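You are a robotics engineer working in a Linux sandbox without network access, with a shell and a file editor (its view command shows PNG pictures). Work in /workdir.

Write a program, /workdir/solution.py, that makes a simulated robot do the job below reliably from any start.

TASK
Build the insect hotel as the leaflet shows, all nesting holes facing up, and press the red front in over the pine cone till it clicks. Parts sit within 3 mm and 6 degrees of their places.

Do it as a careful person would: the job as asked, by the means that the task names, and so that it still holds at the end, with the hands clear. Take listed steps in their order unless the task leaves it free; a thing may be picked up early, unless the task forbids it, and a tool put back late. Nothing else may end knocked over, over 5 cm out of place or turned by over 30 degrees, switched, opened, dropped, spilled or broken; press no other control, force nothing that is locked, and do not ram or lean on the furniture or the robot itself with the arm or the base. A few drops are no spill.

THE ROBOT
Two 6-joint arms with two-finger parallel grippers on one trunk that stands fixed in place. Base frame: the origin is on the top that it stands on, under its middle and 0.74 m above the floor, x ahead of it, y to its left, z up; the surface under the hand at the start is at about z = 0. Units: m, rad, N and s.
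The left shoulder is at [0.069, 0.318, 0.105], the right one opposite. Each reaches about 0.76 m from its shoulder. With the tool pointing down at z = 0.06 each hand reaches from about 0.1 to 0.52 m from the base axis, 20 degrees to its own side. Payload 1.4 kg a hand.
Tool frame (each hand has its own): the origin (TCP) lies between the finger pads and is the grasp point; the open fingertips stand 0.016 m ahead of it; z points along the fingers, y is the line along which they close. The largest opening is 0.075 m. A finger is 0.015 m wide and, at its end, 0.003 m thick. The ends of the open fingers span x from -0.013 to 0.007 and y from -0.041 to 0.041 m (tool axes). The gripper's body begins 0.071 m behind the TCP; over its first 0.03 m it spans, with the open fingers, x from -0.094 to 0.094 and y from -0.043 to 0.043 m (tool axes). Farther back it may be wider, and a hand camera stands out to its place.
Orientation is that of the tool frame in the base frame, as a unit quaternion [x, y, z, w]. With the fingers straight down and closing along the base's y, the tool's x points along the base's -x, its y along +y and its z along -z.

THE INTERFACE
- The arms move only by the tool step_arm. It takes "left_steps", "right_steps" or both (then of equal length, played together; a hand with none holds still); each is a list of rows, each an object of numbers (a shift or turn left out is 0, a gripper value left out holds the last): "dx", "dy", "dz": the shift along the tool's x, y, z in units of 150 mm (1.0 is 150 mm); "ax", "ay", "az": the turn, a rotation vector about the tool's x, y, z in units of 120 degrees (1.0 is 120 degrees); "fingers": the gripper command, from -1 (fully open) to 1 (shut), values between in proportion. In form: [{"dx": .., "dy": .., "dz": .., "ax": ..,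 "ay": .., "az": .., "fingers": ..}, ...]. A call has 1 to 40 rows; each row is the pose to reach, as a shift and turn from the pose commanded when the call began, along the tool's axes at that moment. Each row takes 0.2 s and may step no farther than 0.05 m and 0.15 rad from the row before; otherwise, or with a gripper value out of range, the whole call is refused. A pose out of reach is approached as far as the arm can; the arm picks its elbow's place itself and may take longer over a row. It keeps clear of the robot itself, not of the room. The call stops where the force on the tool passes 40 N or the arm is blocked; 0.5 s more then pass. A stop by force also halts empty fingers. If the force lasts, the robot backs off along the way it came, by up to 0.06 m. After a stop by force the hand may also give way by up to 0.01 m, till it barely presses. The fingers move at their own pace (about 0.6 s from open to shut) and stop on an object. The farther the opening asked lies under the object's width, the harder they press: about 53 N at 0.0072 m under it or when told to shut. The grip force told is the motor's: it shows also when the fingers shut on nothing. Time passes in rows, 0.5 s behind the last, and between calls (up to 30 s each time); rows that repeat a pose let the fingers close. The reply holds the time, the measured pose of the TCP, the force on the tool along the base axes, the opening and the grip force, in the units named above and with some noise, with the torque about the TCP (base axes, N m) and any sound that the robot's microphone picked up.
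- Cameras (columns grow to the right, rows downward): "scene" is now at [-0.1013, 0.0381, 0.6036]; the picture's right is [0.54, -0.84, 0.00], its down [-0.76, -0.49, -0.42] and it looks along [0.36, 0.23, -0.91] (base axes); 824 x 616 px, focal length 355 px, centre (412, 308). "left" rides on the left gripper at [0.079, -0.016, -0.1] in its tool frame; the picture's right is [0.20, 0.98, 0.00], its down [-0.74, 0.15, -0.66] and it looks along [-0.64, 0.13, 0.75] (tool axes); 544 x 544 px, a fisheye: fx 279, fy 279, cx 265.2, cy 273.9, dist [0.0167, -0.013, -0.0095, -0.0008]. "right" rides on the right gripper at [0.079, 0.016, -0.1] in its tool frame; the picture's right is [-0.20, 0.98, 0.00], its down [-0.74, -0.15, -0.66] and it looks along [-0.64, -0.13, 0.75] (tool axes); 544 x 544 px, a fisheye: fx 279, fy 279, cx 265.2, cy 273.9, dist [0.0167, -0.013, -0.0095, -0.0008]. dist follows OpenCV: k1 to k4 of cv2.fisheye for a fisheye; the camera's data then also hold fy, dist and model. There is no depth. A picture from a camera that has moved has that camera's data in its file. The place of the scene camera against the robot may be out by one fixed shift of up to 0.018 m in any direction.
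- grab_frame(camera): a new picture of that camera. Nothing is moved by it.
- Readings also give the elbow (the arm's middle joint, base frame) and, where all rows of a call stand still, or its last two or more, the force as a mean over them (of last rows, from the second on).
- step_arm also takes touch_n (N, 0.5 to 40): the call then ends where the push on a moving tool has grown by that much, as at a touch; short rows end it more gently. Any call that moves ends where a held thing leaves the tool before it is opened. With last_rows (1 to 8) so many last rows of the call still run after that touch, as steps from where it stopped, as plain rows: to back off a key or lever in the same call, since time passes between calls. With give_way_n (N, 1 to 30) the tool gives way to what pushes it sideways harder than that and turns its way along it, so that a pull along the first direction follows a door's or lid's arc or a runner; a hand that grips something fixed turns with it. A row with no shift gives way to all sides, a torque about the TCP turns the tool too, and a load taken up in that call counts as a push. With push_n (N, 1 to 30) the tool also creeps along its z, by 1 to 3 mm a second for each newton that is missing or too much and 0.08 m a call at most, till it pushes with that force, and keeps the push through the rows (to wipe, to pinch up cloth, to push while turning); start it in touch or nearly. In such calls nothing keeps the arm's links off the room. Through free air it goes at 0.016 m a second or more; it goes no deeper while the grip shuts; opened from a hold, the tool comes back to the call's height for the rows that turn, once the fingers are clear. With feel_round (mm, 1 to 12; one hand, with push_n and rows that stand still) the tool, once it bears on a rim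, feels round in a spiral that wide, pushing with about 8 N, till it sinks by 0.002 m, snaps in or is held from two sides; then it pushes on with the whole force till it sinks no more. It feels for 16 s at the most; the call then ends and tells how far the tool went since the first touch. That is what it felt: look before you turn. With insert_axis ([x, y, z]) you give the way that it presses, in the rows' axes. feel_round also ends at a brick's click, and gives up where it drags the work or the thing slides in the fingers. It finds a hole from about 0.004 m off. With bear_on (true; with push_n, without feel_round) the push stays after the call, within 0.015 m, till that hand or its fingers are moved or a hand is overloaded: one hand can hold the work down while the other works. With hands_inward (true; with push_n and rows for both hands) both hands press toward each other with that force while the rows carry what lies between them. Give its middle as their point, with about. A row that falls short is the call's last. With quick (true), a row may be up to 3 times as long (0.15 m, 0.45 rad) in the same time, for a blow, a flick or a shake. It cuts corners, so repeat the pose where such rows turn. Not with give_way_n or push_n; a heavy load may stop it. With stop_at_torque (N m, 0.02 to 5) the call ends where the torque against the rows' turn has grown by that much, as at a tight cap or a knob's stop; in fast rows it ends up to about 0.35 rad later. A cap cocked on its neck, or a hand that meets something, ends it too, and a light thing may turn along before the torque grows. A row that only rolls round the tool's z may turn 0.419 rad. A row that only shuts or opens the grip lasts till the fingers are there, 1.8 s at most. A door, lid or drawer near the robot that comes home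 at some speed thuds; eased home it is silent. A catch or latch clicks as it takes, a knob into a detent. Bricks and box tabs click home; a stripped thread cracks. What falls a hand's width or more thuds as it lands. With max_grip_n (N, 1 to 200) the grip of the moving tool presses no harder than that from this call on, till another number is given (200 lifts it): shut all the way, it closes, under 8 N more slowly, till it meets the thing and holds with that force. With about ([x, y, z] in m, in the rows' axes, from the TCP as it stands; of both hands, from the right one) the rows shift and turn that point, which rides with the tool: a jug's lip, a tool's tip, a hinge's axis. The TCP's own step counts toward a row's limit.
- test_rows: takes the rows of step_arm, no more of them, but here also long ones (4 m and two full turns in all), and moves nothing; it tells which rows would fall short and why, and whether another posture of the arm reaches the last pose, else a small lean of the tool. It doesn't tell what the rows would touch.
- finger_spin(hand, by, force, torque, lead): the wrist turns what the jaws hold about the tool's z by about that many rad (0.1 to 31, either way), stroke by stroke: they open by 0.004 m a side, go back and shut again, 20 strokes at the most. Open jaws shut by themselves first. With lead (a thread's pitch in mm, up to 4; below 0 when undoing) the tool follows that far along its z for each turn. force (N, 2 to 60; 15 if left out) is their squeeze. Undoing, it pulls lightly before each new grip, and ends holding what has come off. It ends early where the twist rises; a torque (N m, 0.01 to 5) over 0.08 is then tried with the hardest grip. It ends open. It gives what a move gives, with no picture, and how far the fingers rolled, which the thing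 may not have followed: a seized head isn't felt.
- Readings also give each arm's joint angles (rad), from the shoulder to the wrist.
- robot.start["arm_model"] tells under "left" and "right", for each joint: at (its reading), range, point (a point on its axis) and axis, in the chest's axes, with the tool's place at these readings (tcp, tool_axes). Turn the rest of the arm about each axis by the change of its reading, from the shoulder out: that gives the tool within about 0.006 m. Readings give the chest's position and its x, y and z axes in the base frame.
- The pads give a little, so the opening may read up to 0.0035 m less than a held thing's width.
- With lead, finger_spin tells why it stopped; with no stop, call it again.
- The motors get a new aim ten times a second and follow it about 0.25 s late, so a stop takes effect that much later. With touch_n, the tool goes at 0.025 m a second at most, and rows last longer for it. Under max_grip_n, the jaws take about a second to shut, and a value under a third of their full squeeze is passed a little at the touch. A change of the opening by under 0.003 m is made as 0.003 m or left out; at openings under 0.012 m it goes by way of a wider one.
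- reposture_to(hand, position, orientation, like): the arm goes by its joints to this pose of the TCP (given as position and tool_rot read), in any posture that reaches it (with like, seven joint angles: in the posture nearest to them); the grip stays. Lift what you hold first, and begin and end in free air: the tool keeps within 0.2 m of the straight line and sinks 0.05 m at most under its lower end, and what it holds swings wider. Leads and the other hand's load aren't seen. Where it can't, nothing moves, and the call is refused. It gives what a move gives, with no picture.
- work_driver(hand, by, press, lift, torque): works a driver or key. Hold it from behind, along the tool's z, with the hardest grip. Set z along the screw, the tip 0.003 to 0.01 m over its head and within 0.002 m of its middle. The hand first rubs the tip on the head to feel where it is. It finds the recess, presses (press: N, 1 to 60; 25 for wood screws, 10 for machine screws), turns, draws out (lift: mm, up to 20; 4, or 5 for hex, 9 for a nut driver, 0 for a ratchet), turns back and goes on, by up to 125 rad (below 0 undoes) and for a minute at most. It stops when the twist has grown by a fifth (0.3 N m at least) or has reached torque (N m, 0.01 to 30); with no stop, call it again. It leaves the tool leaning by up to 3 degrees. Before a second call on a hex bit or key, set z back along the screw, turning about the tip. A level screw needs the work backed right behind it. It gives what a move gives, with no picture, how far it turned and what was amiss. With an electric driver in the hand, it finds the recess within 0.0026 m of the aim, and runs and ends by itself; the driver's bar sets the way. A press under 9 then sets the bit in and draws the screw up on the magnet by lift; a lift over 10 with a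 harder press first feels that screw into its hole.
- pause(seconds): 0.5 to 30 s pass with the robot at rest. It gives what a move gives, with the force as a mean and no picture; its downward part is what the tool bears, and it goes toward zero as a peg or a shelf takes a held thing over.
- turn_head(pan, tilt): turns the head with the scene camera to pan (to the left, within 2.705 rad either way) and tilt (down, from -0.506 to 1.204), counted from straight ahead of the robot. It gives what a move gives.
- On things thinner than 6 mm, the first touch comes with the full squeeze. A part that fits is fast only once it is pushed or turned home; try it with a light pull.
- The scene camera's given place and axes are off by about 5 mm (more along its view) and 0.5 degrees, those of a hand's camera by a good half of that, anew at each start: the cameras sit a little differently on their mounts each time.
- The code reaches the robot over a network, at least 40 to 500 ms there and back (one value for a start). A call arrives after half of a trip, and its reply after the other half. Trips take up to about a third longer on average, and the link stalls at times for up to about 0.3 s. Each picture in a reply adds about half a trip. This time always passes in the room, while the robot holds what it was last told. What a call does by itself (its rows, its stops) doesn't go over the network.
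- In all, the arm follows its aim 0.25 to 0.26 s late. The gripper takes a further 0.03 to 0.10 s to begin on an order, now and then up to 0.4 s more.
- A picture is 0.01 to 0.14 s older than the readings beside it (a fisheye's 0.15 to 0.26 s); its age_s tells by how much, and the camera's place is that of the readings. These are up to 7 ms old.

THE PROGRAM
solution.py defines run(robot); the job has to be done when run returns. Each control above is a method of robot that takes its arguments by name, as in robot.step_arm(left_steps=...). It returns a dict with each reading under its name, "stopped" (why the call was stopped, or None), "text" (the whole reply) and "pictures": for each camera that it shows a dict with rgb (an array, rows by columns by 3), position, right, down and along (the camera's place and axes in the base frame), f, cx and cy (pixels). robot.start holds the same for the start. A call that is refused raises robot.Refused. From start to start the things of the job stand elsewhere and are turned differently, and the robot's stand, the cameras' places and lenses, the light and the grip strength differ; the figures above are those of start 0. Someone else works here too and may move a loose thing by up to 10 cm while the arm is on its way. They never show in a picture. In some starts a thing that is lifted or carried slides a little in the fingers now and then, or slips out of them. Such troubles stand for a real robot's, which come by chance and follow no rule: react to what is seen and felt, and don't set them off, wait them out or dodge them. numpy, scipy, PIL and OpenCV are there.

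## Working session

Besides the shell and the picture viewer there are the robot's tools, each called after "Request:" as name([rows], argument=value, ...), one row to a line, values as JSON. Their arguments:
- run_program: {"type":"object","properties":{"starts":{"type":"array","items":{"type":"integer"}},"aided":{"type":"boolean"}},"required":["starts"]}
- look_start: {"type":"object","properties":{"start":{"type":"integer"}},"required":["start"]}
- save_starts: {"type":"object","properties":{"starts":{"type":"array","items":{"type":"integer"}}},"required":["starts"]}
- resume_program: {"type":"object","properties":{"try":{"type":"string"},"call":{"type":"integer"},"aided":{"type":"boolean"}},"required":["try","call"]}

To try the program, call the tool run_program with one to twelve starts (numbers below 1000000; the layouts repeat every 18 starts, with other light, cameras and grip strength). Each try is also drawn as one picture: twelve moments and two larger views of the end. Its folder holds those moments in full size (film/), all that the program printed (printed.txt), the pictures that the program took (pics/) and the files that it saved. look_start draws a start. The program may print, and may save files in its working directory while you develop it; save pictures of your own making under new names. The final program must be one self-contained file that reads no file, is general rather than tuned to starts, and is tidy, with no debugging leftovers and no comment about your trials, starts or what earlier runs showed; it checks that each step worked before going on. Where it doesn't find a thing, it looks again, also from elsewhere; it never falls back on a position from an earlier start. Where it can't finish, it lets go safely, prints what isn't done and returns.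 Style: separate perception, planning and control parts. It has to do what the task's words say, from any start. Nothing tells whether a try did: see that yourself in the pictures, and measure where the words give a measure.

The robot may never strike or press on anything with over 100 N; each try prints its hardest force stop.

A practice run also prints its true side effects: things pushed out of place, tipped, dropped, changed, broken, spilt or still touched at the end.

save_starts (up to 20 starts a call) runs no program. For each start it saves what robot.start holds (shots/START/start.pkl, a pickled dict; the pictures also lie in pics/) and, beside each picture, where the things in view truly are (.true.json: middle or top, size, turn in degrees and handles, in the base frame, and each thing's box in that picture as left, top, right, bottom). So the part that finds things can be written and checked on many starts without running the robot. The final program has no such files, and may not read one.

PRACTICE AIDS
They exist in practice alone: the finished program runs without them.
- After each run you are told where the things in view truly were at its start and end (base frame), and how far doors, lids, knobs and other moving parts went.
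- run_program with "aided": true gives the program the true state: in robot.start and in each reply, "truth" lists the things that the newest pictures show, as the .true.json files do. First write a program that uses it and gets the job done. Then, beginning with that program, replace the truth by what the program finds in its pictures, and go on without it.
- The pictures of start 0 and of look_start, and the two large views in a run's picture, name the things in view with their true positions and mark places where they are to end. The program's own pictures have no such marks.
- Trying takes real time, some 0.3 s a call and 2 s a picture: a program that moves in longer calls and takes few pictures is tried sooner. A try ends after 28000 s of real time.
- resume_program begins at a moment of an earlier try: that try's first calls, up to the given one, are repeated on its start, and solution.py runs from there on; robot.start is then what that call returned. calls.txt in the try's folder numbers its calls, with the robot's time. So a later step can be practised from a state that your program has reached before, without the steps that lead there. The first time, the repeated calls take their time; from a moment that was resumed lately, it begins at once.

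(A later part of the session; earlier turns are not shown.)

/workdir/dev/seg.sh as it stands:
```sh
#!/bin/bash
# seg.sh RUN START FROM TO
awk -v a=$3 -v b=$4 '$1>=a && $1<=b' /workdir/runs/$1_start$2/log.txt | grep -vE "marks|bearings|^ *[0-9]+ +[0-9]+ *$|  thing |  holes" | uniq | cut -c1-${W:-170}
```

```bash
cd /workdir; W=190 dev/seg.sh 030 98 360 395; echo; W=190 dev/seg.sh 030 98 412 445; echo;  W=190 dev/seg.sh 030 99 236 262; echo; W=190 dev/seg.sh 030 101 484 500
```

```text
 360 1379 plan bamboo tube 2.64 [1.27 1.40]
 362 1386 ends bamboo tube <163.2 615.9 11.8 yaw-9.4 lean90.0,0.0 LYING> 2
 364 1390 ends bamboo tube <171.0 617.2 11.8 yaw143.4 lean89.2,0.7 LYING> 1
 364 1391 plan bamboo tube 2.74 [1.27 1.40]
 364 1391 LEG bamboo tube left <171.0 617.2 11.8 yaw143.4 lean89.2,0.7 LYING> grasp <200.8 617.5 19.5 yaw-179.2 lean-20.3,-0.0 DOWN> to None
 366 1397 closely bamboo tube <165.7 614.7 9.8 yaw123.7 lean89.7,-0.2 LYING> 0.855 1 [-5.3 -2.5 -1.9 2.9 -0.6 -15.5] 106
 370 1402 at grasp [0.22 0.68 -0.61] 
 371 1404 shut 23.2 24 [-0.5 0.2 -2.0 -3.4 1.2 -5.2]
 373 1407 in hand 0.819 57 [0.4 0.4 0.8 -2.5 -33.2 6.2] 108
 377 1424 in hand 0.858 57 [-0.0 -0.0 0.1 -1.0 -4.7 1.6] 109
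 377 1424 hotel 0.899 199 [-1.4 -1.5 -0.4 -3.1 1.1 9.6] 109
 377 1424 MISHAP the fingers have no room in the hotel
 379 1436 in hand 0.923 57 [0.1 -0.1 -0.1 -0.4 4.0 0.1] 110
 382 1444 put down [3.6 -0.4 -0.5 -15.0 -5.7 4.7]
 385 1450 plan bamboo tube 2.44 [1.27 1.38]
 385 1450 LEG bamboo tube right <237.5 -224.2 46.0 yaw-45.0 lean0.0,0.0> grasp <234.9 -221.6 81.2 yaw135.0 lean14.0,-14.0 DOWN> to None
 389 1464 closely bamboo tube <236.9 -224.8 45.7 yaw-45.1 lean-0.3,0.1> 0.897 1 [-0.7 -0.6 -0.3 -2.0 -5.4 -1.9] 111
 392 1468 at grasp [0.88 0.70 -0.48] 
 393 1472 shut 23.2 24 [0.5 0.3 -1.0 -6.2 1.3 -2.4]
 395 1476 in hand 0.856 72 [-1.3 -0.4 -0.1 8.1 0.1 -3.1] 113

 415 1554 closely pine cone <467.2 314.6 32.7 yaw-5.4 lean-0.1,0.0> 0.586 1 [-1.8 0.0 -0.1 0.4 -0.3 -94.7] 118
 421 1561 at grasp [0.2 0.7 3.4] 
 422 1565 shut 32.4 41 [0.9 0.8 6.1 5.8 -9.0 3.8]
 424 1569 forget pine cone <467.2 314.6 32.7 yaw-5.4 lean-0.1,0.0>
 424 1569 MISHAP the fingers didn't close on the pine cone
 436 1610   examined pine cone <475.2 309.6 31.9 yaw0.0 lean0.0,-0.1> 0.626 0.98 0.992
 436 1610 survey 4 missing []
 436 1611 plan pine cone 0.69 [0.6 inf]
 442 1633 ends pine cone <477.0 311.6 31.3 yaw-0.0 lean0.0,-0.1> 
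 442 1633 plan pine cone 0.69 [0.6 inf]
 442 1633 LEG pine cone left <477.0 311.6 31.3 yaw-0.0 lean0.0,-0.1> grasp <472.8 312.7 38.1 yaw165.0 lean24.1,-6.2 DOWN> to None

 236  837   start [-0.49 0.23 -0.14] room -17.8
 237  850   reached [0.3 -1.2 36.8] [-2.1 -4.0 37.0] [11.5 -8.2 2.7] [0.1, 1.0, -0.7]
 238  854   reached [0.2 -1.3 17.5] [-1.0 -2.0 17.8] [1.8 -3.8 2.1] [-0.1, 0.6, -0.3]
 241  859 hotel 0.819 459 [-0.1 -0.8 0.2 3.0 -2.2 -4.5] 74
 241  859 SEATED drilled block 0.882 [-0.11 -0.17 0.42 -2.19 -0.53 -1.00]  74
 241  863 plan drilled block 8.32 [0.44 0.35]
 243  869 ends drilled block <150.3 194.9 12.1 yaw71.7 lean-71.7,18.3 LYING> 2
 245  872 ends drilled block <149.9 195.4 11.6 yaw71.7 lean-71.7,18.3 LYING> 1
 245  876 plan drilled block 8.36 [0.44 0.36]
 245  876 LEG drilled block left <149.9 195.4 11.6 yaw71.7 lean-71.7,18.3 LYING> grasp <149.5 194.4 23.6 yaw-108.3 lean0.2,0.5 DOWN> to <421.0 506.7 12.0 yaw-150.0 lean-30.0,60.0 LYING>
 248  890   ! left 23 stopped: stopped in row 22 (left hand): the arm was blocked (arm near the robot's body); the commanded pose is now the measured one
 248  890 MISHAP the left arm was stopped on its way
 248  894 plan drilled block 10.1 [0.44 0.36]
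 248  894 LEG drilled block left <149.9 195.4 11.6 yaw71.7 lean-71.7,18.3 LYING> grasp <150.6 197.6 23.3 yaw71.7 lean-2.9,-9.0 DOWN> to <90.8 478.7 12.0 yaw120.0 lean60.0,30.0 LYING>
 252  905 closely drilled block <152.2 193.1 11.3 yaw71.4 lean-71.4,18.6 LYING> 0.771 1 [2.3 -2.3 -0.3 -14.9 11.8 -5.1] 77
 255  910 at grasp [-0.29 0.42 -0.73] 
 256  911 shut 67.8 68 [-0.8 0.7 -1.3 4.2 3.4 0.8]
 258  916 in hand 0.785 93 [-0.4 0.1 -0.3 -0.2 6.7 5.8] 79
 261  935 in hand 0.85 93 [-0.0 -0.1 0.1 3.9 0.7 4.0] 80

 484 1741 hotel 0.871 337 [-0.23 -0.67 0.18 -2.19 -2.62 1.98] 135
 484 1741 SEATED bamboo tube 0.722 [-1.9 0.8 0.1 23.6 -13.5 2.0]  135
 484 1741 plan pine cone 0.689 [0.6 inf]
 490 1765 ends pine cone <451.4 289.4 31.1 yaw0.0 lean-0.0,-0.1> 
 490 1766 plan pine cone 0.688 [0.6 inf]
 490 1766 LEG pine cone left <451.4 289.4 31.1 yaw0.0 lean-0.0,-0.1> grasp <451.4 293.7 37.9 yaw90.0 lean0.0,-24.9 DOWN> to None
 494 1781 closely pine cone <444.4 303.2 31.1 yaw0.1 lean-0.0,-0.1> 0.0731 0 [-7.0 13.7 -0.0 0.0 0.0 2.5] 138
 494 1781 forget pine cone <451.4 289.4 31.1 yaw0.0 lean-0.0,-0.1>
 495 1782 MISHAP a part isn't where it was
```

```bash
cd /workdir; W=190 dev/seg.sh 030 95 690 850 | grep -vE "examined|reached|survey|hotel 0"; echo; W=190 dev/seg.sh 030 97 588 625 | grep -vE "examined|reached|survey|hotel 0"; cat dev/t4.py dev/t6.py
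```

```text
 691 2223 ends roof board <392.6 -258.3 49.5 yaw0.5 lean-0.1,0.7> 1
 691 2230 plan roof board 3.04 [0.1 inf]
 695 2249 ends roof board <393.7 -323.5 50.5 yaw-0.1 lean-0.5,-2.9> 2
 695 2256 plan roof board 3.06 [0.1 inf]
 695 2256 LEG roof board right <392.6 -258.3 49.5 yaw0.5 lean-0.1,0.7> grasp <390.2 -257.8 91.2 yaw-179.4 lean10.1,-0.6 DOWN> to <267.4 -170.6 51.5 yaw-60.0 lean0.0,0.0>
 697 2264 closely roof board <393.7 -260.2 49.9 yaw0.5 lean0.0,-0.4> 0.693 0.967 [1.1 -1.9 0.3 19.7 1.7 -0.3] 202
 701 2268 at grasp [-0.16 -0.45 -0.13] 
 702 2270 shut 8.3 8.6 [0.27 -0.35 -2.74 2.78 1.43 0.79]
 704 2274 in hand 0.601 146 [0.0 -0.4 -0.3 -6.3 8.1 4.3] 204
 706 2282 in hand 0.714 147 [-0.6 -0.2 0.7 -3.5 -4.2 0.8] 205
 710 2292 put down [-1.9 -0.2 -2.1 5.6 -12.5 13.5]
 713 2302 plan roof board 0.466 [0.1 inf]
 713 2302 LEG roof board left <267.4 -170.6 51.5 yaw-60.0 lean0.0,0.0> grasp <265.0 -166.4 91.9 yaw120.0 lean14.5,-25.7 DOWN> to None
 717 2312 closely roof board <276.0 -175.7 51.5 yaw-51.7 lean0.2,-0.3> 0.324 0.1 [8.6 -5.1 0.0 5.3 2.6 144.6] 206
 717 2312 forget roof board <267.4 -170.6 51.5 yaw-60.0 lean0.0,0.0>
 718 2313 MISHAP a part isn't where it was
 728 2346 plan roof board 3.44 [0.1 inf]
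 728 2346 LEG roof board right <393.7 -323.5 50.5 yaw-0.1 lean-0.5,-2.9> grasp <392.3 -325.7 92.4 yaw179.9 lean0.5,2.9 DOWN> to <86.2 128.7 39.5 yaw-30.0 lean0.0,0.0>
 731 2359 closely roof board <393.2 -324.8 50.4 yaw0.4 lean0.1,-0.5> 0.687 1 [-0.5 -1.3 -0.1 -43.4 10.0 7.8] 212
 734 2362 at grasp [-0.53 0.88 -1.24] 
 735 2365 shut 8.6 8.6 [-0.8 -0.0 -1.3 -7.6 -6.8 5.7]
 737 2369 in hand 0.509 143 [0.06 -0.12 0.15 -2.36 0.34 3.17] 214
 738 2371   ! right 40 stopped: stopped in row 5 (right hand): the held thing left the tool; the commanded pose is now the measured one
 738 2371 MISHAP the right arm was stopped on its way
 739 2373 forget roof board <400.3 -326.1 144.0 yaw1.0 lean-10.2,0.7>
 752 2408 plan roof board 3.96 [0.1 inf]
 754 2417 ends roof board <398.3 -330.8 51.4 yaw0.5 lean-0.1,-7.4> 1
 754 2423 plan roof board 3.91 [0.1 inf]
 754 2423 LEG roof board right <398.3 -330.8 51.4 yaw0.5 lean-0.1,-7.4> grasp <397.2 -336.2 93.1 yaw-179.5 lean0.1,7.4 DOWN> to <86.2 128.7 39.5 yaw-30.0 lean0.0,0.0>
 756 2430 closely roof board <398.0 -330.7 50.8 yaw0.1 lean0.1,-8.8> 0.706 0.967 [-0.3 0.0 -0.6 25.1 5.1 -6.8] 220
 759 2433 at grasp [0.11 1.07 -0.87] 
 760 2437 shut 8.3 8.6 [-0.60 1.66 0.17 1.80 -0.69 0.02]
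 762 2440 in hand 0.571 144 [-0.4 -0.5 -0.2 1.4 3.3 1.3] 222
 765 2454 in hand 0.835 144 [-0.2 0.0 0.8 -6.5 -3.5 -3.6] 223
 769 2461 put down [-2.3 0.6 -1.1 4.7 -1.9 -1.0]
 772 2464 plan roof board 0.209 [0.1 inf]
 772 2464 LEG roof board left <86.2 128.7 39.5 yaw-30.0 lean0.0,0.0> grasp <83.0 130.5 80.7 yaw150.0 lean17.2,-9.8 DOWN> to None
 776 2475 closely roof board <86.4 128.5 39.5 yaw-30.5 lean-0.4,0.1> 0.831 1 [0.1 -0.2 -0.0 -2.6 -6.4 -7.9] 224
 779 2478 at grasp [-0.90 0.94 -0.94] 
 780 2480 shut 8.3 8.6 [-0.4 1.3 -1.4 0.6 -2.2 -10.9]
 782 2483 in hand 0.813 151 [-0.4 -0.1 -0.4 3.0 -5.6 8.7] 226
 785 2494 in hand 0.712 153 [2.2 -0.0 1.0 -4.6 -0.1 -3.2] 227
 786 2496   start [-1.34 -0.39 0.32] room 3.52
 791 2520 SEATED roof board 0.777 [0.5 0.4 1.1 -13.3 3.4 1.1]  228
 791 2526 plan roof board inf [inf 0.1]
 794 2540 ends roof board <224.3 -193.0 23.1 yaw-58.5 lean-58.5,-31.5 LYING> 2
 796 2544 ends roof board <224.3 -193.0 23.1 yaw-58.5 lean-58.5,-31.5 LYING> 2
 798 2547 ends roof board <224.3 -193.0 23.1 yaw-58.5 lean-58.5,-31.5 LYING> 2
 800 2550 ends roof board <224.3 -193.0 23.1 yaw-58.5 lean-58.5,-31.5 LYING> 2
 802 2553 ends roof board <224.3 -193.0 23.1 yaw-58.5 lean-58.5,-31.5 LYING> 2
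 804 2556 ends roof board <224.3 -193.0 23.1 yaw-58.5 lean-58.5,-31.5 LYING> 2
 804 2561 MISHAP no plan for roof board
 804 2561 forget roof board <224.3 -193.0 23.1 yaw-58.5 lean-58.5,-31.5 LYING>
 813 2593 plan roof board inf [inf 0.1]
 817 2610 ends roof board <224.4 -192.2 23.5 yaw121.4 lean58.6,31.4 LYING> 2
 819 2614 ends roof board <224.4 -192.2 23.5 yaw121.4 lean58.6,31.4 LYING> 2
 821 2617 ends roof board <224.4 -192.2 23.5 yaw121.4 lean58.6,31.4 LYING> 2
 823 2620 ends roof board <224.4 -192.2 23.5 yaw121.4 lean58.6,31.4 LYING> 2
 825 2623 ends roof board <224.4 -192.2 23.5 yaw121.4 lean58.6,31.4 LYING> 2
 827 2627 ends roof board <224.4 -192.2 23.5 yaw121.4 lean58.6,31.4 LYING> 2
 827 2632 MISHAP no plan for roof board
 827 2632 forget roof board <224.4 -192.2 23.5 yaw121.4 lean58.6,31.4 LYING>
 836 2663 plan roof board inf [inf 0.1]
 840 2679 ends roof board <224.1 -192.3 23.5 yaw-58.6 lean-58.6,-31.4 LYING> 2
 842 2683 ends roof board <224.1 -192.3 23.5 yaw-58.6 lean-58.6,-31.4 LYING> 2
 844 2686 ends roof board <224.1 -192.3 23.5 yaw-58.6 lean-58.6,-31.4 LYING> 2
 846 2689 ends roof board <224.1 -192.3 23.5 yaw-58.6 lean-58.6,-31.4 LYING> 2
 848 2692 ends roof board <224.1 -192.3 23.5 yaw-58.6 lean-58.6,-31.4 LYING> 2
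 850 2695 ends roof board <224.1 -192.3 23.5 yaw-58.6 lean-58.6,-31.4 LYING> 2
 850 2700 MISHAP no plan for roof board
 850 2700 forget roof board <224.1 -192.3 23.5 yaw-58.6 lean-58.6,-31.4 LYING>
 850 2700 GIVEN UP no roof board is to be found within reach

 590 2122 closely roof board <253.2 -0.7 51.0 yaw60.4 lean-0.6,-0.0> 0.72 1 [-3.7 -0.4 -0.5 0.2 -9.8 6.5] 164
 596 2128 at grasp [0.51 -1.03 1.33] 
 597 2132 shut 9 8.6 [0.24 -0.64 -0.59 1.75 0.00 -0.91]
 598 2136   ! left 6 stopped: stopped in row 6 (left hand): the held thing left the tool; the commanded pose is now the measured one
 599 2139 forget roof board <254.1 -1.8 79.2 yaw60.4 lean-0.7,0.2>
 599 2139 MISHAP the roof board slipped out of the fingers
 610 2171 plan roof board 0.507 [0.4 4.2]
 612 2176 ends roof board <253.3 0.5 51.6 yaw60.4 lean-0.1,0.2> 3
 614 2180 ends roof board <253.3 0.5 51.6 yaw60.4 lean-0.1,0.2> 3
 617 2190 ends roof board <253.3 -0.4 51.1 yaw61.5 lean-1.5,0.3> 3
 617 2190 plan roof board 0.571 [0.4 4.2]
 617 2190 LEG roof board left <253.3 -0.4 51.1 yaw61.5 lean-1.5,0.3> grasp <253.1 1.4 92.9 yaw-119.0 lean-8.0,-17.8 DOWN> to None
 620 2200 closely roof board <253.2 0.3 50.8 yaw60.3 lean-0.7,-0.2> 0.736 1 [-0.1 0.7 -0.3 10.1 12.9 -21.3] 173
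 623 2203 at grasp [0.09 0.11 -0.58] 
 624 2207 shut 8.6 8.6 [-0.31 -0.19 -1.50 -0.89 0.93 0.12]
__name__='x'
exec(open('/workdir/dev/refind.py').read())
def chain(shop,th,seat,tag=''):
    sc=shop.scene; sc.things.append(th); PL=Planner(sc,shop.arms,shop.obstacles,th.kind); t=time.time(); o=_fmt(th.pose)
    for k in range(6):
        leg=PL.toward(seat,[th])
        if leg is None: o+=' NONE'; break
        o+=' %s%s p%d'%(leg.arm.hand[0],((leg.grasp@PINCH)[:3,3]*1e3).round().astype(int),np.degrees(np.arccos(-(th.pose@leg.grasp)[2,2])))
        if leg.station is None: o+=' SEAT'; break
        th.pose=leg.station@leg.symmetry; o+='>%s'%th.pose[2,:3].round().astype(int)
    print(tag,o,'%.0fs'%((time.time()-t)/(k+1)),flush=True); sc.things.remove(th)
def shop_for(s,n):
    shop=fake_shop(s%18); sc=shop.scene
    for seat in SEATS[:n+1]:
        th=sc.loose(seat.kind)[0]
        if seat is SEATS[n]: sc.things.remove(th)
        else: th.pose=sc.hotel@seat.pose; th.seat=seat
    return shop
if sys.argv[1]=='a':
  for s,n,p in ((57,0,'<398.6 -95.7 16.6 yaw-161.6 lean-18.4,71.6 LYING>'),(57,1,'<461.6 -304.6 35.7 yaw-174.4 lean1.4,50.6>'),(55,0,'<390.8 65.3 31.0 yaw23.2 lean23.2,-66.8 LYING>'),
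    (60,18,'<395.7 -502.0 30.2 yaw-179.8 lean-0.2,89.7 LYING>'),(62,18,'<457.5 -206.9 33.6 yaw-177.4 lean-1.8,80.8 DOWN>'),(54,18,'<247.8 -40.2 51.7 yaw59.2 lean0.0,-0.0 DOWN>'),
    (56,15,'<547.4 195.8 19.2 yaw-5.5 lean-66.4,5.1 DOWN>')):
    shop=shop_for(s,n); M=shop.scene.jig@inverse(run_hotel(rundir(s,24))); chain(shop,Thing(SEATS[n].kind,M@P(p)),SEATS[n],s)
elif sys.argv[1]=='b':
  rng=np.random.default_rng(1)
  for s in (0,1,4,2,16,10,6):
    for n in (17,18):
      shop=shop_for(s,n); sc=shop.scene; ys=[y for y in (-290,-355) if not any(abs(apply(inverse(sc.jig),t.position)[1]-y*MM)<.02 for t in sc.loose())]
      y=ys[rng.integers(len(ys))]; side=rng.choice([-1,1]) if n==18 else (1 if y==-290 else -1)
      chain(shop,Thing(BOARD,sc.jig@level_pose(.105,(y+side*25)*MM,.030,rng.normal()*.2)@turn(0,-side*np.pi/2)),SEATS[n],'%d %d key %s'%(s,n,'up' if side>0 else 'down'))
import sys
sys.argv=['x','none']
exec(open('/workdir/dev/t4.py').read())
rng=np.random.default_rng(0)
for s in (0,1,4,2,16,10,6):
    shop=shop_for(s,18); sc=shop.scene; o=''
    for k in range(12):
        p=apply(sc.jig,[rng.uniform(-.12,.15),rng.uniform(-.45,-.15),0]); pose=level_pose(p[0],p[1],0,rng.uniform(0,6.3))@ON_ITS_FACE
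        pose[2,3]=max(sc.ground(apply(pose,BOARD.shape.points)).max()+.0043,sc.ground(p[None])[0]+.0113)
        th=Thing(BOARD,pose); sc.things.append(th); assert pose[2,1]>0
        T=Planner(sc,shop.arms,shop.obstacles,BOARD)._table(th.pose[None],18*MM,th); sc.things.remove(th)
        o+=' %d'%np.isfinite(T).sum() if np.isfinite(T).any() else ' (%d,%d)'%tuple(p[:2]*1e3)
    print(s,o)
```

```bash
cd /workdir; cat src/d1_room.py; sed -n 1,92p src/b_kit.py | grep -v "^$"
```

```text
# =============================================================================
# Planning
# =============================================================================

class Mishap(Exception):
    """A step can't be done or didn't work."""


class Jam(Mishap):
    """A part doesn't go into its seat."""


class Obstacles:
    """Height maps of all that stands on the table, each grown sideways by one of RADII (millimetres)."""

    RADII = (1, 4, 9, 14, 45)
    CORNER, SIZE = np.array([-450, -1000]), np.array([1400, 2000])

    def __init__(self, bodies):
        outlines = []
        for corners in bodies:
            cells = (corners[:, :2] / MM - self.CORNER).round().astype(np.int32)
            outlines.append((int(np.ceil(corners[:, 2].max() / MM - 0.2)), cv2.convexHull(cells)))
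        self.maps = [np.zeros(self.SIZE[::-1], np.int16) for _ in self.RADII]
        for height, outline in sorted(outlines, key=lambda item: item[0]):
            for heights, radius in zip(self.maps, self.RADII):
                cv2.fillConvexPoly(heights, outline, height)
                cv2.polylines(heights, [outline], True, height, 2 * radius)

    def height(self, points, level):
        cells = np.clip((points[..., :2] / MM - self.CORNER + 0.5).astype(np.int32), 0, self.SIZE - 1)
        return self.maps[level][cells[..., 1], cells[..., 0]] * MM

    def headroom(self, points, level):
        """How far each row of points can sink before it comes within that level's radius of something."""
        return (points[..., 2] - self.height(points, level)).min(axis=-1) - self.RADII[level] * MM


def surface_points(solids, spacing):
    """The solids' corners and further points all over them."""
    shares = np.array([(i, j, 16 - i - j) for i in range(17) for j in range(17 - i)]) / 16
    points = np.vstack([solid.corners for solid in solids]
                       + [shares @ solid.corners[face] for solid in solids for face in solid.hull.simplices])
    return points[np.unique((points / spacing).round(), axis=0, return_index=True)[1]]


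FINGER_PROBES = [surface_points(finger_solids(20 * MM, FINGER_BULK[:2]), 5 * MM),
                 surface_points(finger_solids(20 * MM, FINGER_BULK[1:]), 13 * MM)]
BODY_PROBES = surface_points([PALM, CAMERA_BOX, CAMERA_BRACKET], 25 * MM)
HAND_PROBES = surface_points([PALM, CAMERA_BOX, CAMERA_BRACKET, *FINGER_RAIL.solids], 25 * MM)
OWN_PROBES = MM * np.array([(7, y, z) for z in (16, -20, -56, -80, -100) for y in (-43, 0, 43)]
                           + [(x, y, z) for x in (-30, -65) for z in (-25, -56, -100) for y in (-43, 43)]
                           + [(-92, y, -56) for y in (-25, 25)])


def distance_from_box(points, low, high):
    return np.linalg.norm(points - np.clip(points, MM * np.array(low), MM * np.array(high)), axis=-1)


def leeway(arm, postures):
    """As the joints' margin, but also small where the hand or its camera comes near the upper link or an arm's foot."""
    frames = arm.kinematics.frames(np.nan_to_num(postures))
    points = apply(frames[..., -1, :, :], np.vstack([OWN_PROBES, arm.model.mount[:3, 3] + [10 * MM, 0, 0]]))
    from_link = distance_from_box(apply(inverse(frames[..., 2, :, :]), points), (0, -12, -264), (0, 12, 0)) - 44 * MM
    from_link[..., -1] -= 10 * MM
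    from_shoulder = distance_from_box(apply(inverse(frames[..., 1, :, :]), points), (-40, -30, -100), (17, 30, 17)) - 28 * MM
    points[..., 1] = np.abs(points[..., 1])
    points[..., :2] -= np.abs(arm.kinematics.base[:2])
    from_foot = np.minimum(distance_from_box(points, (-36, -100, 0), (36, 100, 60)) - 10 * MM,
                           distance_from_box(points, (0, 0, 0), (0, 0, 140)) - 58 * MM)
    return np.minimum(arm.kinematics.margin(postures), np.min([from_link, from_shoulder, from_foot], axis=(0, -1)) / 0.15)


def headroom(frames, openings, obstacles, generous=False):
    """For a stack of postures, how far the arm could sink before it comes too near to an obstacle."""
    tools, joints = frames[:, -1], frames[..., :3, 3]
    links = [joints[:, a] + share * (joints[:, b] - joints[:, a]) for a, b in ((1, 2), (2, 3), (3, 4))
             for share in (0.5, 0.75, 1)][2:]
    links += [joints[:, 4] + 55 * MM * side * frames[:, 4, :3, 0] for side in SIDES]
    rooms = [obstacles.headroom(np.stack(links, axis=1), 4),
             obstacles.headroom(apply(tools, HAND_PROBES if generous else BODY_PROBES), 2 + generous)]
    outward = tools[:, None, :3, 1] * np.reshape(openings / 2 - 10 * MM, (-1, 1, 1))
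    for level, probes in enumerate(FINGER_PROBES):
        rooms.append(obstacles.headroom(apply(tools, probes) + np.sign(probes[:, 1:2]) * outward, level + generous))
    return np.min(rooms, axis=0)


class Router:
    """Finds a way through free air for one arm, with what it holds, as a list of postures."""

    TIGHT, ROOMY, HIGH = 1, 2, 3

    def __init__(self, arm, obstacles):
        self.arm, self.obstacles = arm, obstacles
        self.load = arm.held and apply(arm.grip, surface_points(arm.held.kind.shape.solids, 10 * MM))

    def route(self, start, goal):
        """The shortest way that clears whatever part may stand on the table, or else a roomy one, or any."""
        firsts, lasts = ([end] + [via for via in self._raised(end) if self._grade(end, via, [end]) > 0][:5]
                         for end in (start, goal))
        detours = np.random.default_rng(0).uniform(np.minimum(start, goal) - [0.3, 0.6, 0.4, 0.2, 0.2, 0.3],
                                                   np.maximum(start, goal) + [0.3, 0.0, 0.1, 0.2, 0.2, 0.3], (200, 6))
        detours = detours[leeway(self.arm, detours) > 0.1]
        detours = detours[self._headroom(self.arm.model.frames(detours), True) > 30 * MM][:20]
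        grade = functools.lru_cache(None)(lambda first, second: self._grade(np.array(first), np.array(second), [start, goal]))
        for wanted, middles in ((self.HIGH, [[]]), (self.ROOMY, [[]]), (self.ROOMY, detours[:, None]),
                                (self.TIGHT, [[], *detours[:, None]])):
            ways = [list(dict.fromkeys(map(tuple, [start, first, *middle, last, goal])))
                    for first, middle, last in itertools.product(firsts, middles, lasts)]
            for way in sorted(ways, key=self._effort):
                if all(grade(*stretch) >= wanted for stretch in zip(way, way[1:])):
                    return np.array(way[1:] or way)
        raise Mishap("no free way for the arm")

    def _effort(self, way):
        """How long a way is. With a load its height counts too, for the load might fall."""
        height = self.arm.kinematics.tool(np.array(way))[:, 2, 3].max() if self.arm.held else 0
        return np.abs(np.diff(way, axis=0)).max(axis=1).sum() + 0.05 * len(way) + 10 * height

    def _raised(self, posture):
        """Postures that have the tool higher up than this one."""
        tool, across = self.arm.model.tool(posture), np.array([np.sin(posture[0]), -np.cos(posture[0]), 0])
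        vias = []
        for height in (0.045, 0.08, 0.115, 0.17):
            options = self.arm.model.angles(nudged(tool, [[0, 0, height, *(lean * across)] for lean in np.arange(0, 0.8, 0.1)]))
            vias += list(options[leeway(self.arm, options) > 0.04][:1])
        vias += [posture - change for change in ([0, 0.3, 0, 0, 0, 0], [0, 0.2, 0.3, -0.3, 0, 0], [0, 0.3, 0.4, 0, 0, 0])]
        return [via for via in vias if leeway(self.arm, via) > 0.02]

    def _headroom(self, frames, generous):
        room = headroom(frames, self.arm.opening, self.obstacles, generous)
        if self.load is not None:
            room = np.minimum(room, self.obstacles.headroom(apply(frames[:, -1], self.load), 3 if generous else 1))
        return room

    def _grade(self, first, second, ends):
        """How free a stretch is, or zero. Near the ends of the way it may be as tight as they are."""
        frames = self.arm.model.frames(np.linspace(first, second, 3 + int(np.abs(second - first).max() / 0.03)))
        ends = self.arm.model.frames(np.array(ends))
        if self._headroom(frames, False).min() < min(2 * MM, self._headroom(ends, False).min() - 0.5 * MM):
            return 0
        distance, angle = np.transpose([gap(frames[:, -1], end[-1]) for end in ends], (1, 0, 2))
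        frames = frames[(distance + 0.05 * angle).min(axis=0) > 85 * MM]
        if self._headroom(frames, True).min(initial=1) < 8 * MM:
            return self.TIGHT
        lowest = apply(frames[:, -1], FINGERTIPS if self.load is None else self.load)[..., 2].min(initial=1)
        return self.HIGH if lowest > 88 * MM else self.ROOMY


AHEAD, BESIDE_THE_FINGERS = [(-0.2, 0, 1)], [(-0.45, 0.6, 0.68), (-0.45, -0.6, 0.68)]


def viewpoints(arm, point, distances, obstacles, sights=AHEAD):
    """Free postures from which the hand's camera sees the point along one of the sights, and the camera's places."""
    random = np.random.default_rng(0)
    cameras = np.tile(np.eye(4), (12000 * len(sights), 1, 1))
    cameras[:, :3, :3] = Rotation.random(len(cameras), random_state=0).as_matrix()
    in_camera = np.repeat(unit(np.array(sights)) @ arm.model.mount[:3, :3], 12000, axis=0)
    sight = np.sum(cameras[:, :3, :3] * in_camera[:, None], axis=2)
    cameras[:, :3, 3] = point - sight * random.uniform(*distances, (len(cameras), 1))
    postures = arm.model.angles(cameras[sight[:, 2] < -0.35] @ inverse(arm.model.mount), 1)
    postures = postures[(leeway(arm, postures) > 0.12) & (np.abs(postures[:, 4]) < 1.0)]
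    frames = arm.model.frames(postures)
    free = headroom(frames, arm.opening, obstacles, True) > 25 * MM
    free &= apply(frames[:, -1], np.vstack([BODY_PROBES, PINCH[:3, 3]]))[..., 2].min(axis=1, initial=1) > 125 * MM
    return postures[free], (frames[free, -1] @ arm.model.mount)[:, :3, 3]
# =============================================================================
# The shapes of the gripper and of the kit, in millimetres
# =============================================================================
SIDES = (1, -1)
FULL_OPENING = 75 * MM
PINCH = shift(-1 * MM, 0, 8 * MM)
FINGERTIPS = MM * np.array([(7.5, 0, 16), (-8, 0, 16)])
def finger_solids(opening, sections):
    """Both fingers from their cross-sections: (z, front x, back x, inner y, outer y)."""
    half = opening / 2 / MM
    return [Solid(MM * np.array([(x, side * (half + y), z) for z, front, back, inner, outer in pair
                                 for x in (front, back) for y in (inner, outer)]))
            for side in SIDES for pair in zip(sections, sections[1:])]
FINGER_LOOKS = [(12.5, 7.5, -8, 0, 1.9), (-13.8, 7.5, -27.9, 0.1, 6.4), (-48.5, 7.5, -54, 1.7, 20.6)]
FINGER_BULK = [(16, 7.5, -8, 0, 2.5), (-12, 7.5, -36, 0, 6.5), (-56, 7.5, -92, 0, 24)]
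FINGER_RAIL = Shape([box((-100, 10), (-70, 70), (-90, -54))], spacing=1)
PALM = box((-97, 7), (-43, 43), (-100, -56))
CAMERA_BOX = Solid(MM * np.array([(x, y, z) for x, z in ((77, -100), (93, -84), (108, -98), (92, -115))
                                  for y in (-38, 38)]))
CAMERA_BRACKET = box((-15, 92), (-20, 20), (-125, -105))
ARM_LINKS = [(joint, Shape([box(*sizes)], spacing=1)) for joint, sizes in (
    (1, ((-60, 35), (-48, 48), (-105, 35))), (2, ((-32, 32), (-45, 45), (-264, 35))),
    (3, ((-285, -150), (-56, 56), (-100, 35))), (3, ((-275, 35), (-42, 42), (-45, 35))),
    (4, ((-45, 105), (-38, 38), (-38, 74))))]
CAMERA_MAST = Shape([CAMERA_BOX, CAMERA_BRACKET], spacing=1)
@functools.lru_cache(maxsize=None)
def gripper_shape(opening):
    """What of the gripper stands in the way of its own camera."""
    return Shape(finger_solids(opening, FINGER_BULK) + [box((-100, 10), (-70, 70), (-200, -54))], spacing=1)
MAT_TOP, FLOOR, RIM, APEX, GABLE_BASE = 12, 20, 72, 158.1, 67
ROOF_WALL, DOVETAIL = 14.2, 74.2
def along_roof(side, from_apex, inward):
    """A point of the hotel's left (1) or right (-1) roof wall."""
    return APEX - (from_apex + inward) / 2 ** 0.5, side * (from_apex - inward) / 2 ** 0.5
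def hotel_shape():
    """The frame. Its origin lies on the table under the middle of its box, x points to the gable."""
    walls, length, inner_apex = (FLOOR, RIM), (APEX - GABLE_BASE) * 2 ** 0.5, APEX - ROOF_WALL * 2 ** 0.5
    solids = [prism([(-67, -91), (-67, 91), (67, 91), (67, -91), (APEX, 0)], MAT_TOP, FLOOR),
              prism([(126, inner_apex - 126), (126, 126 - inner_apex), (inner_apex, 0)], 13, 66),
              prism([(APEX, 0), (APEX + 6.4, 6.4), (APEX + 6.4, -6.4), (APEX + 12.8, 0)], MAT_TOP, 91.5)]
    for side in SIDES:
        solids += [box((59 * side, 67 * side), (-91, 91), walls), box((-59, 59), (83 * side, 91 * side), walls),
                   prism([(67, 40 * side), (67, (inner_apex - 67) * side), (inner_apex - 40, 40 * side)], 13, 66)]
        for half in SIDES:
            solids += [box((55 * side, 66 * side), (5 * half, 90 * half), walls),
                       box((5 * half, 66 * half), (79 * side, 90 * side), walls)]
        for outline in ([(7, 7), (ROOF_WALL, ROOF_WALL), (length - ROOF_WALL, ROOF_WALL), (length - 7, 7)],
                        [(0, 0), (7, 7), (DOVETAIL - 13.5, 7), (DOVETAIL - 10, 0)],
                        [(length, 0), (length - 7, 7), (DOVETAIL + 13.5, 7), (DOVETAIL + 10, 0)]):
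            solids.append(prism([along_roof(side, *point) for point in outline], *walls))
    return Shape(solids)
def tray_shape():
    """The mat with the hotel's jig, the tube rack and the stands for the boards, in the jig's axes."""
    solids = [box((-84, 195), (-400, 400), (0, MAT_TOP)), box((-78.5, -68.5), (-79, 79), (MAT_TOP, 24))]
    solids += [box(xs, (149, 371), (MAT_TOP, 19)) for xs in ((-71, -63), (-37, -3), (23, 31))]
    solids += [box((-70, 30), ys, (MAT_TOP, 19)) for ys in ((149, 157), (183, 217), (243, 277), (303, 337), (363, 371))]
    for side in SIDES:
        solids.append(box((-64, 15), (92.5 * side, 102.5 * side), (MAT_TOP, 24)))
        solids += [box(xs, (y + 5.3 * side, y + 15.3 * side), (MAT_TOP, 23))
                   for xs in ((53, 72), (138, 157)) for y in (-165, -225, -290, -355)]
    return Shape(solids, spacing=5 * MM)
HOTEL, TRAY = hotel_shape(), tray_shape()
HOTEL_IN_JIG = Shape(HOTEL.solids + TRAY.solids, spacing=4 * MM)
HOTEL_BULK = Shape([prism(HOTEL.solids[0].corners[::2, :2] / MM, 0, RIM)], spacing=1)
HOTEL_COLOUR, KEY_COLOUR, SCALES_COLOUR, ANY_PART = (29, 47, 0.22), (12, 50, 0.2), (-5, 30, 0.18), (-16, 170, 0.2)
TABLE_TOP = box((-400, 290), (-660, 620), (-1, 1))
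BACKDROP = [box((244 + 0.42 * height, 600), (-700, 700), (0, height + 20)) for height in range(0, 330, 20)]
UPRIGHT, ON_ITS_SIDE, ON_ITS_FACE, UPSIDE_DOWN = np.eye(4), turn(1, np.pi / 2), turn(0, np.pi / 2), turn(0, np.pi)
class Kind:
    """A sort of part. In its own axes z is up as it sits in the hotel.
```

```bash
cd /workdir; cat src/c3_scene.py; cat dev/refind.py | head -30
```

```text
class Thing:
    """One part. `seat` is set once it sits in the hotel, `ends_known` once it is clear which way round it is."""

    def __init__(self, kind, pose):
        self.kind, self.pose = kind, pose
        self.seat, self.troubles = None, 0
        self.ends_known = kind.marks is None and kind is not CONE

    def turn_right_way_round(self, views, scene, lead=1.0):
        """Takes on the likeliest of the poses that differ only in where the holes or the key are.

        Returns those that the views don't rule out.
        """
        poses, others = self.pose @ self.kind.lookalikes, scene.shapes(self)
        verdicts = np.array([-1.0 if pose[2, 2] < -0.9 and scene.is_in_a_stand(pose)
                             else shows_marks(self.kind, pose, views, others) for pose in poses])
        second, best = np.sort(verdicts)[-2:]
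        self.pose, self.ends_known = poses[verdicts.argmax()], best >= max(1, second + 0.5) or second <= -lead < best
        if self.ends_known:
            views = best_views(views, self.kind.shape, self.pose, others)
            self.pose = Fit(self.kind.shape, self.pose, views, spread(2 * MM, 0.02), 6, others).pose
        return poses[verdicts > -1]

    @property
    def position(self):
        return self.pose[:3, 3]

    @property
    def corners(self):
        return apply(self.pose, self.kind.shape.corners)


class Scene:
    """All that is known about what stands where. `lost_at` tells for a kind of part where one was last lost."""

    ROBOT = [box((-130, 30), (-32, 32), (0, 750)), turned_body([(60, 0), (60, 60)])]
    ROBOT += [turned_body([(46, 0), (46, 140)], (60, y)) for y in (-300, 300)]
    ROBOT += [box((22, 98), (y - 102, y + 102), (0, 12)) for y in (-300, 300)]

    def __init__(self, hotel):
        self.jig = self.hotel = hotel
        self.robot = np.eye(4)
        self.things, self.lost_at = [], {}

    def move_hotel(self, pose):
        for thing in self.things:
            if thing.seat:
                thing.pose = pose @ inverse(self.hotel) @ thing.pose
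        self.hotel = pose

    def shapes(self, without=None):
        return [(HOTEL, self.hotel)] + [(thing.kind.shape, thing.pose) for thing in self.things if thing is not without]

    def bodies(self, without=None):
        """The corners of each convex body that an arm must keep off."""
        groups = [(self.ROBOT, self.robot), (TRAY.solids + BACKDROP, self.jig)]
        groups += [(shape.solids, pose) for shape, pose in self.shapes(without)]
        return [apply(pose, solid.corners) for solids, pose in groups for solid in solids]

    def occupied(self, points, depth, hotel=HOTEL_BULK):
        """Which points lie this deep in something."""
        shapes = [(hotel, self.hotel), (TRAY, self.jig), *self.shapes()[1:]]
        return np.any([shape.distance(apply(inverse(pose), points)) < -depth for shape, pose in shapes], axis=0)

    def off_the_mat(self, points):
        """How far the points lie beside the mat; negative over it."""
        local, corners = apply(inverse(self.jig), points)[..., :2], TRAY.solids[0].corners[:, :2]
        return np.maximum(corners.min(axis=0) - local, local - corners.max(axis=0)).max(axis=-1)

    def ground(self, points):
        """The height of table, mat, rack or stands under these points."""
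        local, heights = apply(inverse(self.jig), points)[..., :2], np.zeros(points.shape[:-1])
        for solid in TRAY.solids:
            low, high = solid.corners.min(axis=0), solid.corners.max(axis=0)
            heights[np.all((local > low[:2]) & (local < high[:2]), axis=-1)] = high[2]
        return heights

    def slope(self, point, radius):
        """A level vector toward where the ground around the point is higher; zero if it is even."""
        ring = apply(turn(2, np.arange(24) * 15 * DEG), [[1.0, 0, 0]])[:, 0]
        return (self.ground(point + radius * ring) @ ring).round(6)

    def is_in_a_stand(self, pose):
        beside = apply(pose, MM * np.array([(42 * end, 9 * side, -30 * pose[2, 2]) for end in SIDES for side in SIDES]))
        return np.mean(self.ground(beside) > (MAT_TOP + 9) * MM) >= 0.5

    def is_at_the_hotel(self, thing):
        """Whether the part is in the hotel, on it, or where a roof board is to go."""
        x, y, _ = apply(inverse(self.hotel), thing.position)
        return HOTEL_BULK.distance(np.array([x, y, 0.03])) < (25 if x > GABLE_BASE * MM else 10) * MM

    def sits_well(self, thing, pose):
        """Whether a part in this pose would be in its seat."""
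        error = inverse(self.hotel @ thing.seat.pose) @ pose
        return np.linalg.norm(error[:2, 3]) < thing.seat.slack and error[2, 3] < 4 * MM and error[2, 2] > np.cos(8 * DEG)

    def empty_seats(self):
        return [seat for seat in SEATS if not any(thing.seat is seat for thing in self.things)]

    def loose(self, kind=None):
        return [thing for thing in self.things if not thing.seat and kind in (None, thing.kind)]

    def missing(self, kind):
        return sum(seat.kind is kind for seat in SEATS) - sum(thing.kind is kind for thing in self.things)


def grid(xs, ys, step):
    """Points at z = 0 that fill a rectangle."""
    return np.stack(np.meshgrid(np.arange(*xs, step), np.arange(*ys, step), [0.0]), axis=-1).reshape(-1, 3)


def table_colours(view, points):
    """The colours with which these points of the table show."""
    pixels = view.project(points[view.shows(points)]).astype(int)
    return view.rgb[pixels[:, 1], pixels[:, 0]].astype(float)


def white_of(colours):
    """The bare table's colour, from samples of which some lie in shadow or on other things."""
    colours = colours[colours.min(axis=1) >= np.percentile(colours.min(axis=1), 40)] + 1
    return np.median(colours / colours[:, 1:2], axis=0) * np.median(colours[:, 1])


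def find_hotel(view):
    """The hotel's pose on the table as the scene camera shows it, or None."""
    view.white = white_of(table_colours(view, grid((0.05, 0.16), (-0.2, 0.2), 0.01)))
    places = grid((0.15, 0.55), (-0.5, 0.5), 0.01)
    inside = grid((-0.06, 0.1), (-0.08, 0.09), 0.02) + [0, 0, 0.045]
    wooden = has_colour(view.tints(places[:, None] + inside), HOTEL_COLOUR).mean(axis=1)
    for _ in range(4):
        place = places[(wooden >= wooden.max() - 0.03) & (np.linalg.norm(places - places[wooden.argmax()], axis=1) < 0.08)]
        fit = search(HOTEL, make_pose(place.mean(axis=0)), [view], spread((0.02, 0.02, 0.01), (0.01, 0.01, 0.12)), tries=10)
        if fit.support > 0.5:
            return level_pose(*fit.pose[:2, 3], 0, yaw_of(fit.pose))
        wooden[np.linalg.norm(places - place.mean(axis=0), axis=1) < 0.1] = 0
    return None


def find_mount(views, opening, mount):
    """A hand camera's pose in the tool's axes, from where the fingers show in its views."""
    views = [copy.copy(view) for view in views]
    for view in views:
        view.pose, view.blockers = mount, [(FINGER_RAIL, np.eye(4), 0.0)]
    fingers = Shape(finger_solids(opening, FINGER_LOOKS), spacing=2 * MM)
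    return inverse(search(fingers, np.eye(4), views, spread(3 * MM, 0.005), tries=4).pose) @ mount


def arm_blockers(arm, camera):
    """The parts of an arm, as things that stand in a camera's way."""
    frames, gripper = arm.model.frames(arm.angles), gripper_shape(round(arm.opening, 3))
    blockers = [(shape, frames[joint], 5 * MM) for joint, shape in ARM_LINKS]
    if camera == arm.hand:
        return blockers + [(gripper, frames[-1], 1.5 * MM)]
    return blockers + [(gripper, frames[-1], 3 * MM), (CAMERA_MAST, frames[-1], 5 * MM)]
# refind.py RUN START FROM TO 'kind' : replays the search for a lost part with the views of these calls
exec(open('/workdir/dev/lib.py').read())
import re
def P(t):
    m=re.match(r'<(\S+) (\S+) (\S+) yaw(\S+) lean(\S+),(\S+?)( \w+)?>',t); x,y,z,yaw,a,b=map(float,m.groups()[:6])
    zz=np.array([np.sin(a*DEG),np.sin(b*DEG),0]); zz[2]=np.sqrt(max(1e-6,1-zz@zz))*(-1 if m[7]==' DOWN' else 1)
    xx=np.array([np.cos(yaw*DEG),np.sin(yaw*DEG),0]); xx[2]=-(xx@zz)/zz[2] if abs(xx@zz)>.03 else 0; zz=unit(zz); xx=unit(xx-zz*(xx@zz))
    return make_pose(np.array([x,y,z])*MM,np.column_stack([xx,np.cross(zz,xx),zz]))
def views(d,lo,hi):
    V=[]
    for f in sorted(glob.glob(d+'/views/*.pkl'),key=lambda f:(len(f),f)):
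        c=pickle.load(open(f,'rb'))['call']
        if c>hi: break
        if c>=lo: V.append(load_view(f))
    return V
def scene_at(d,call):
    L=[l for l in open(d+'/log.txt') if '   thing ' in l]; c=max(int(l.split()[0]) for l in L if int(l.split()[0])<=call); sc=Scene(run_hotel(d))
    for l in L:
        if int(l.split()[0])==c: sc.things.append(Thing(BYNAME[l.split('thing ')[1].split(' <')[0]],P(re.search('<.*>',l)[0])))
    return sc
def refind(run,s,lo,hi,name,near=None):
    d=rundir(s,run); k=BYNAME[name]; sc=scene_at(d,hi); V=views(d,lo,hi)
    sc.things=[t for t in sc.things if t.kind is not k or near is not None and np.linalg.norm(t.position[:2]-np.array(near)*MM)>.03]
    l=[l for l in open(d+'/log.txt') if 'forget '+name in l and int(l.split()[0])<=lo][-1]; sc.lost_at[k]=np.append(P(re.search('<.*>',l)[0])[:2,3],.03)
    n=len(sc.things); sc.missing=lambda kk:int(kk is k and len(sc.things)==n)
    t=time.time(); dd=Finder(sc,V).find(k); found=sc.things[n:]; print(s,lo,name,[_fmt(x.pose) for x in found],len(V),'views %.0fs'%(time.time()-t))
    ims=[]
    for x in found:
        for v in best_views(V,k.shape,x.pose,sc.shapes(x),2):
            im=draw(v,[(k.shape,x.pose,sc.shapes(x))],1); u=v.project(x.position[None])[0].astype(int); ims.append(im[max(0,u[1]-130):u[1]+130,max(0,u[0]-130):u[0]+130])
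```

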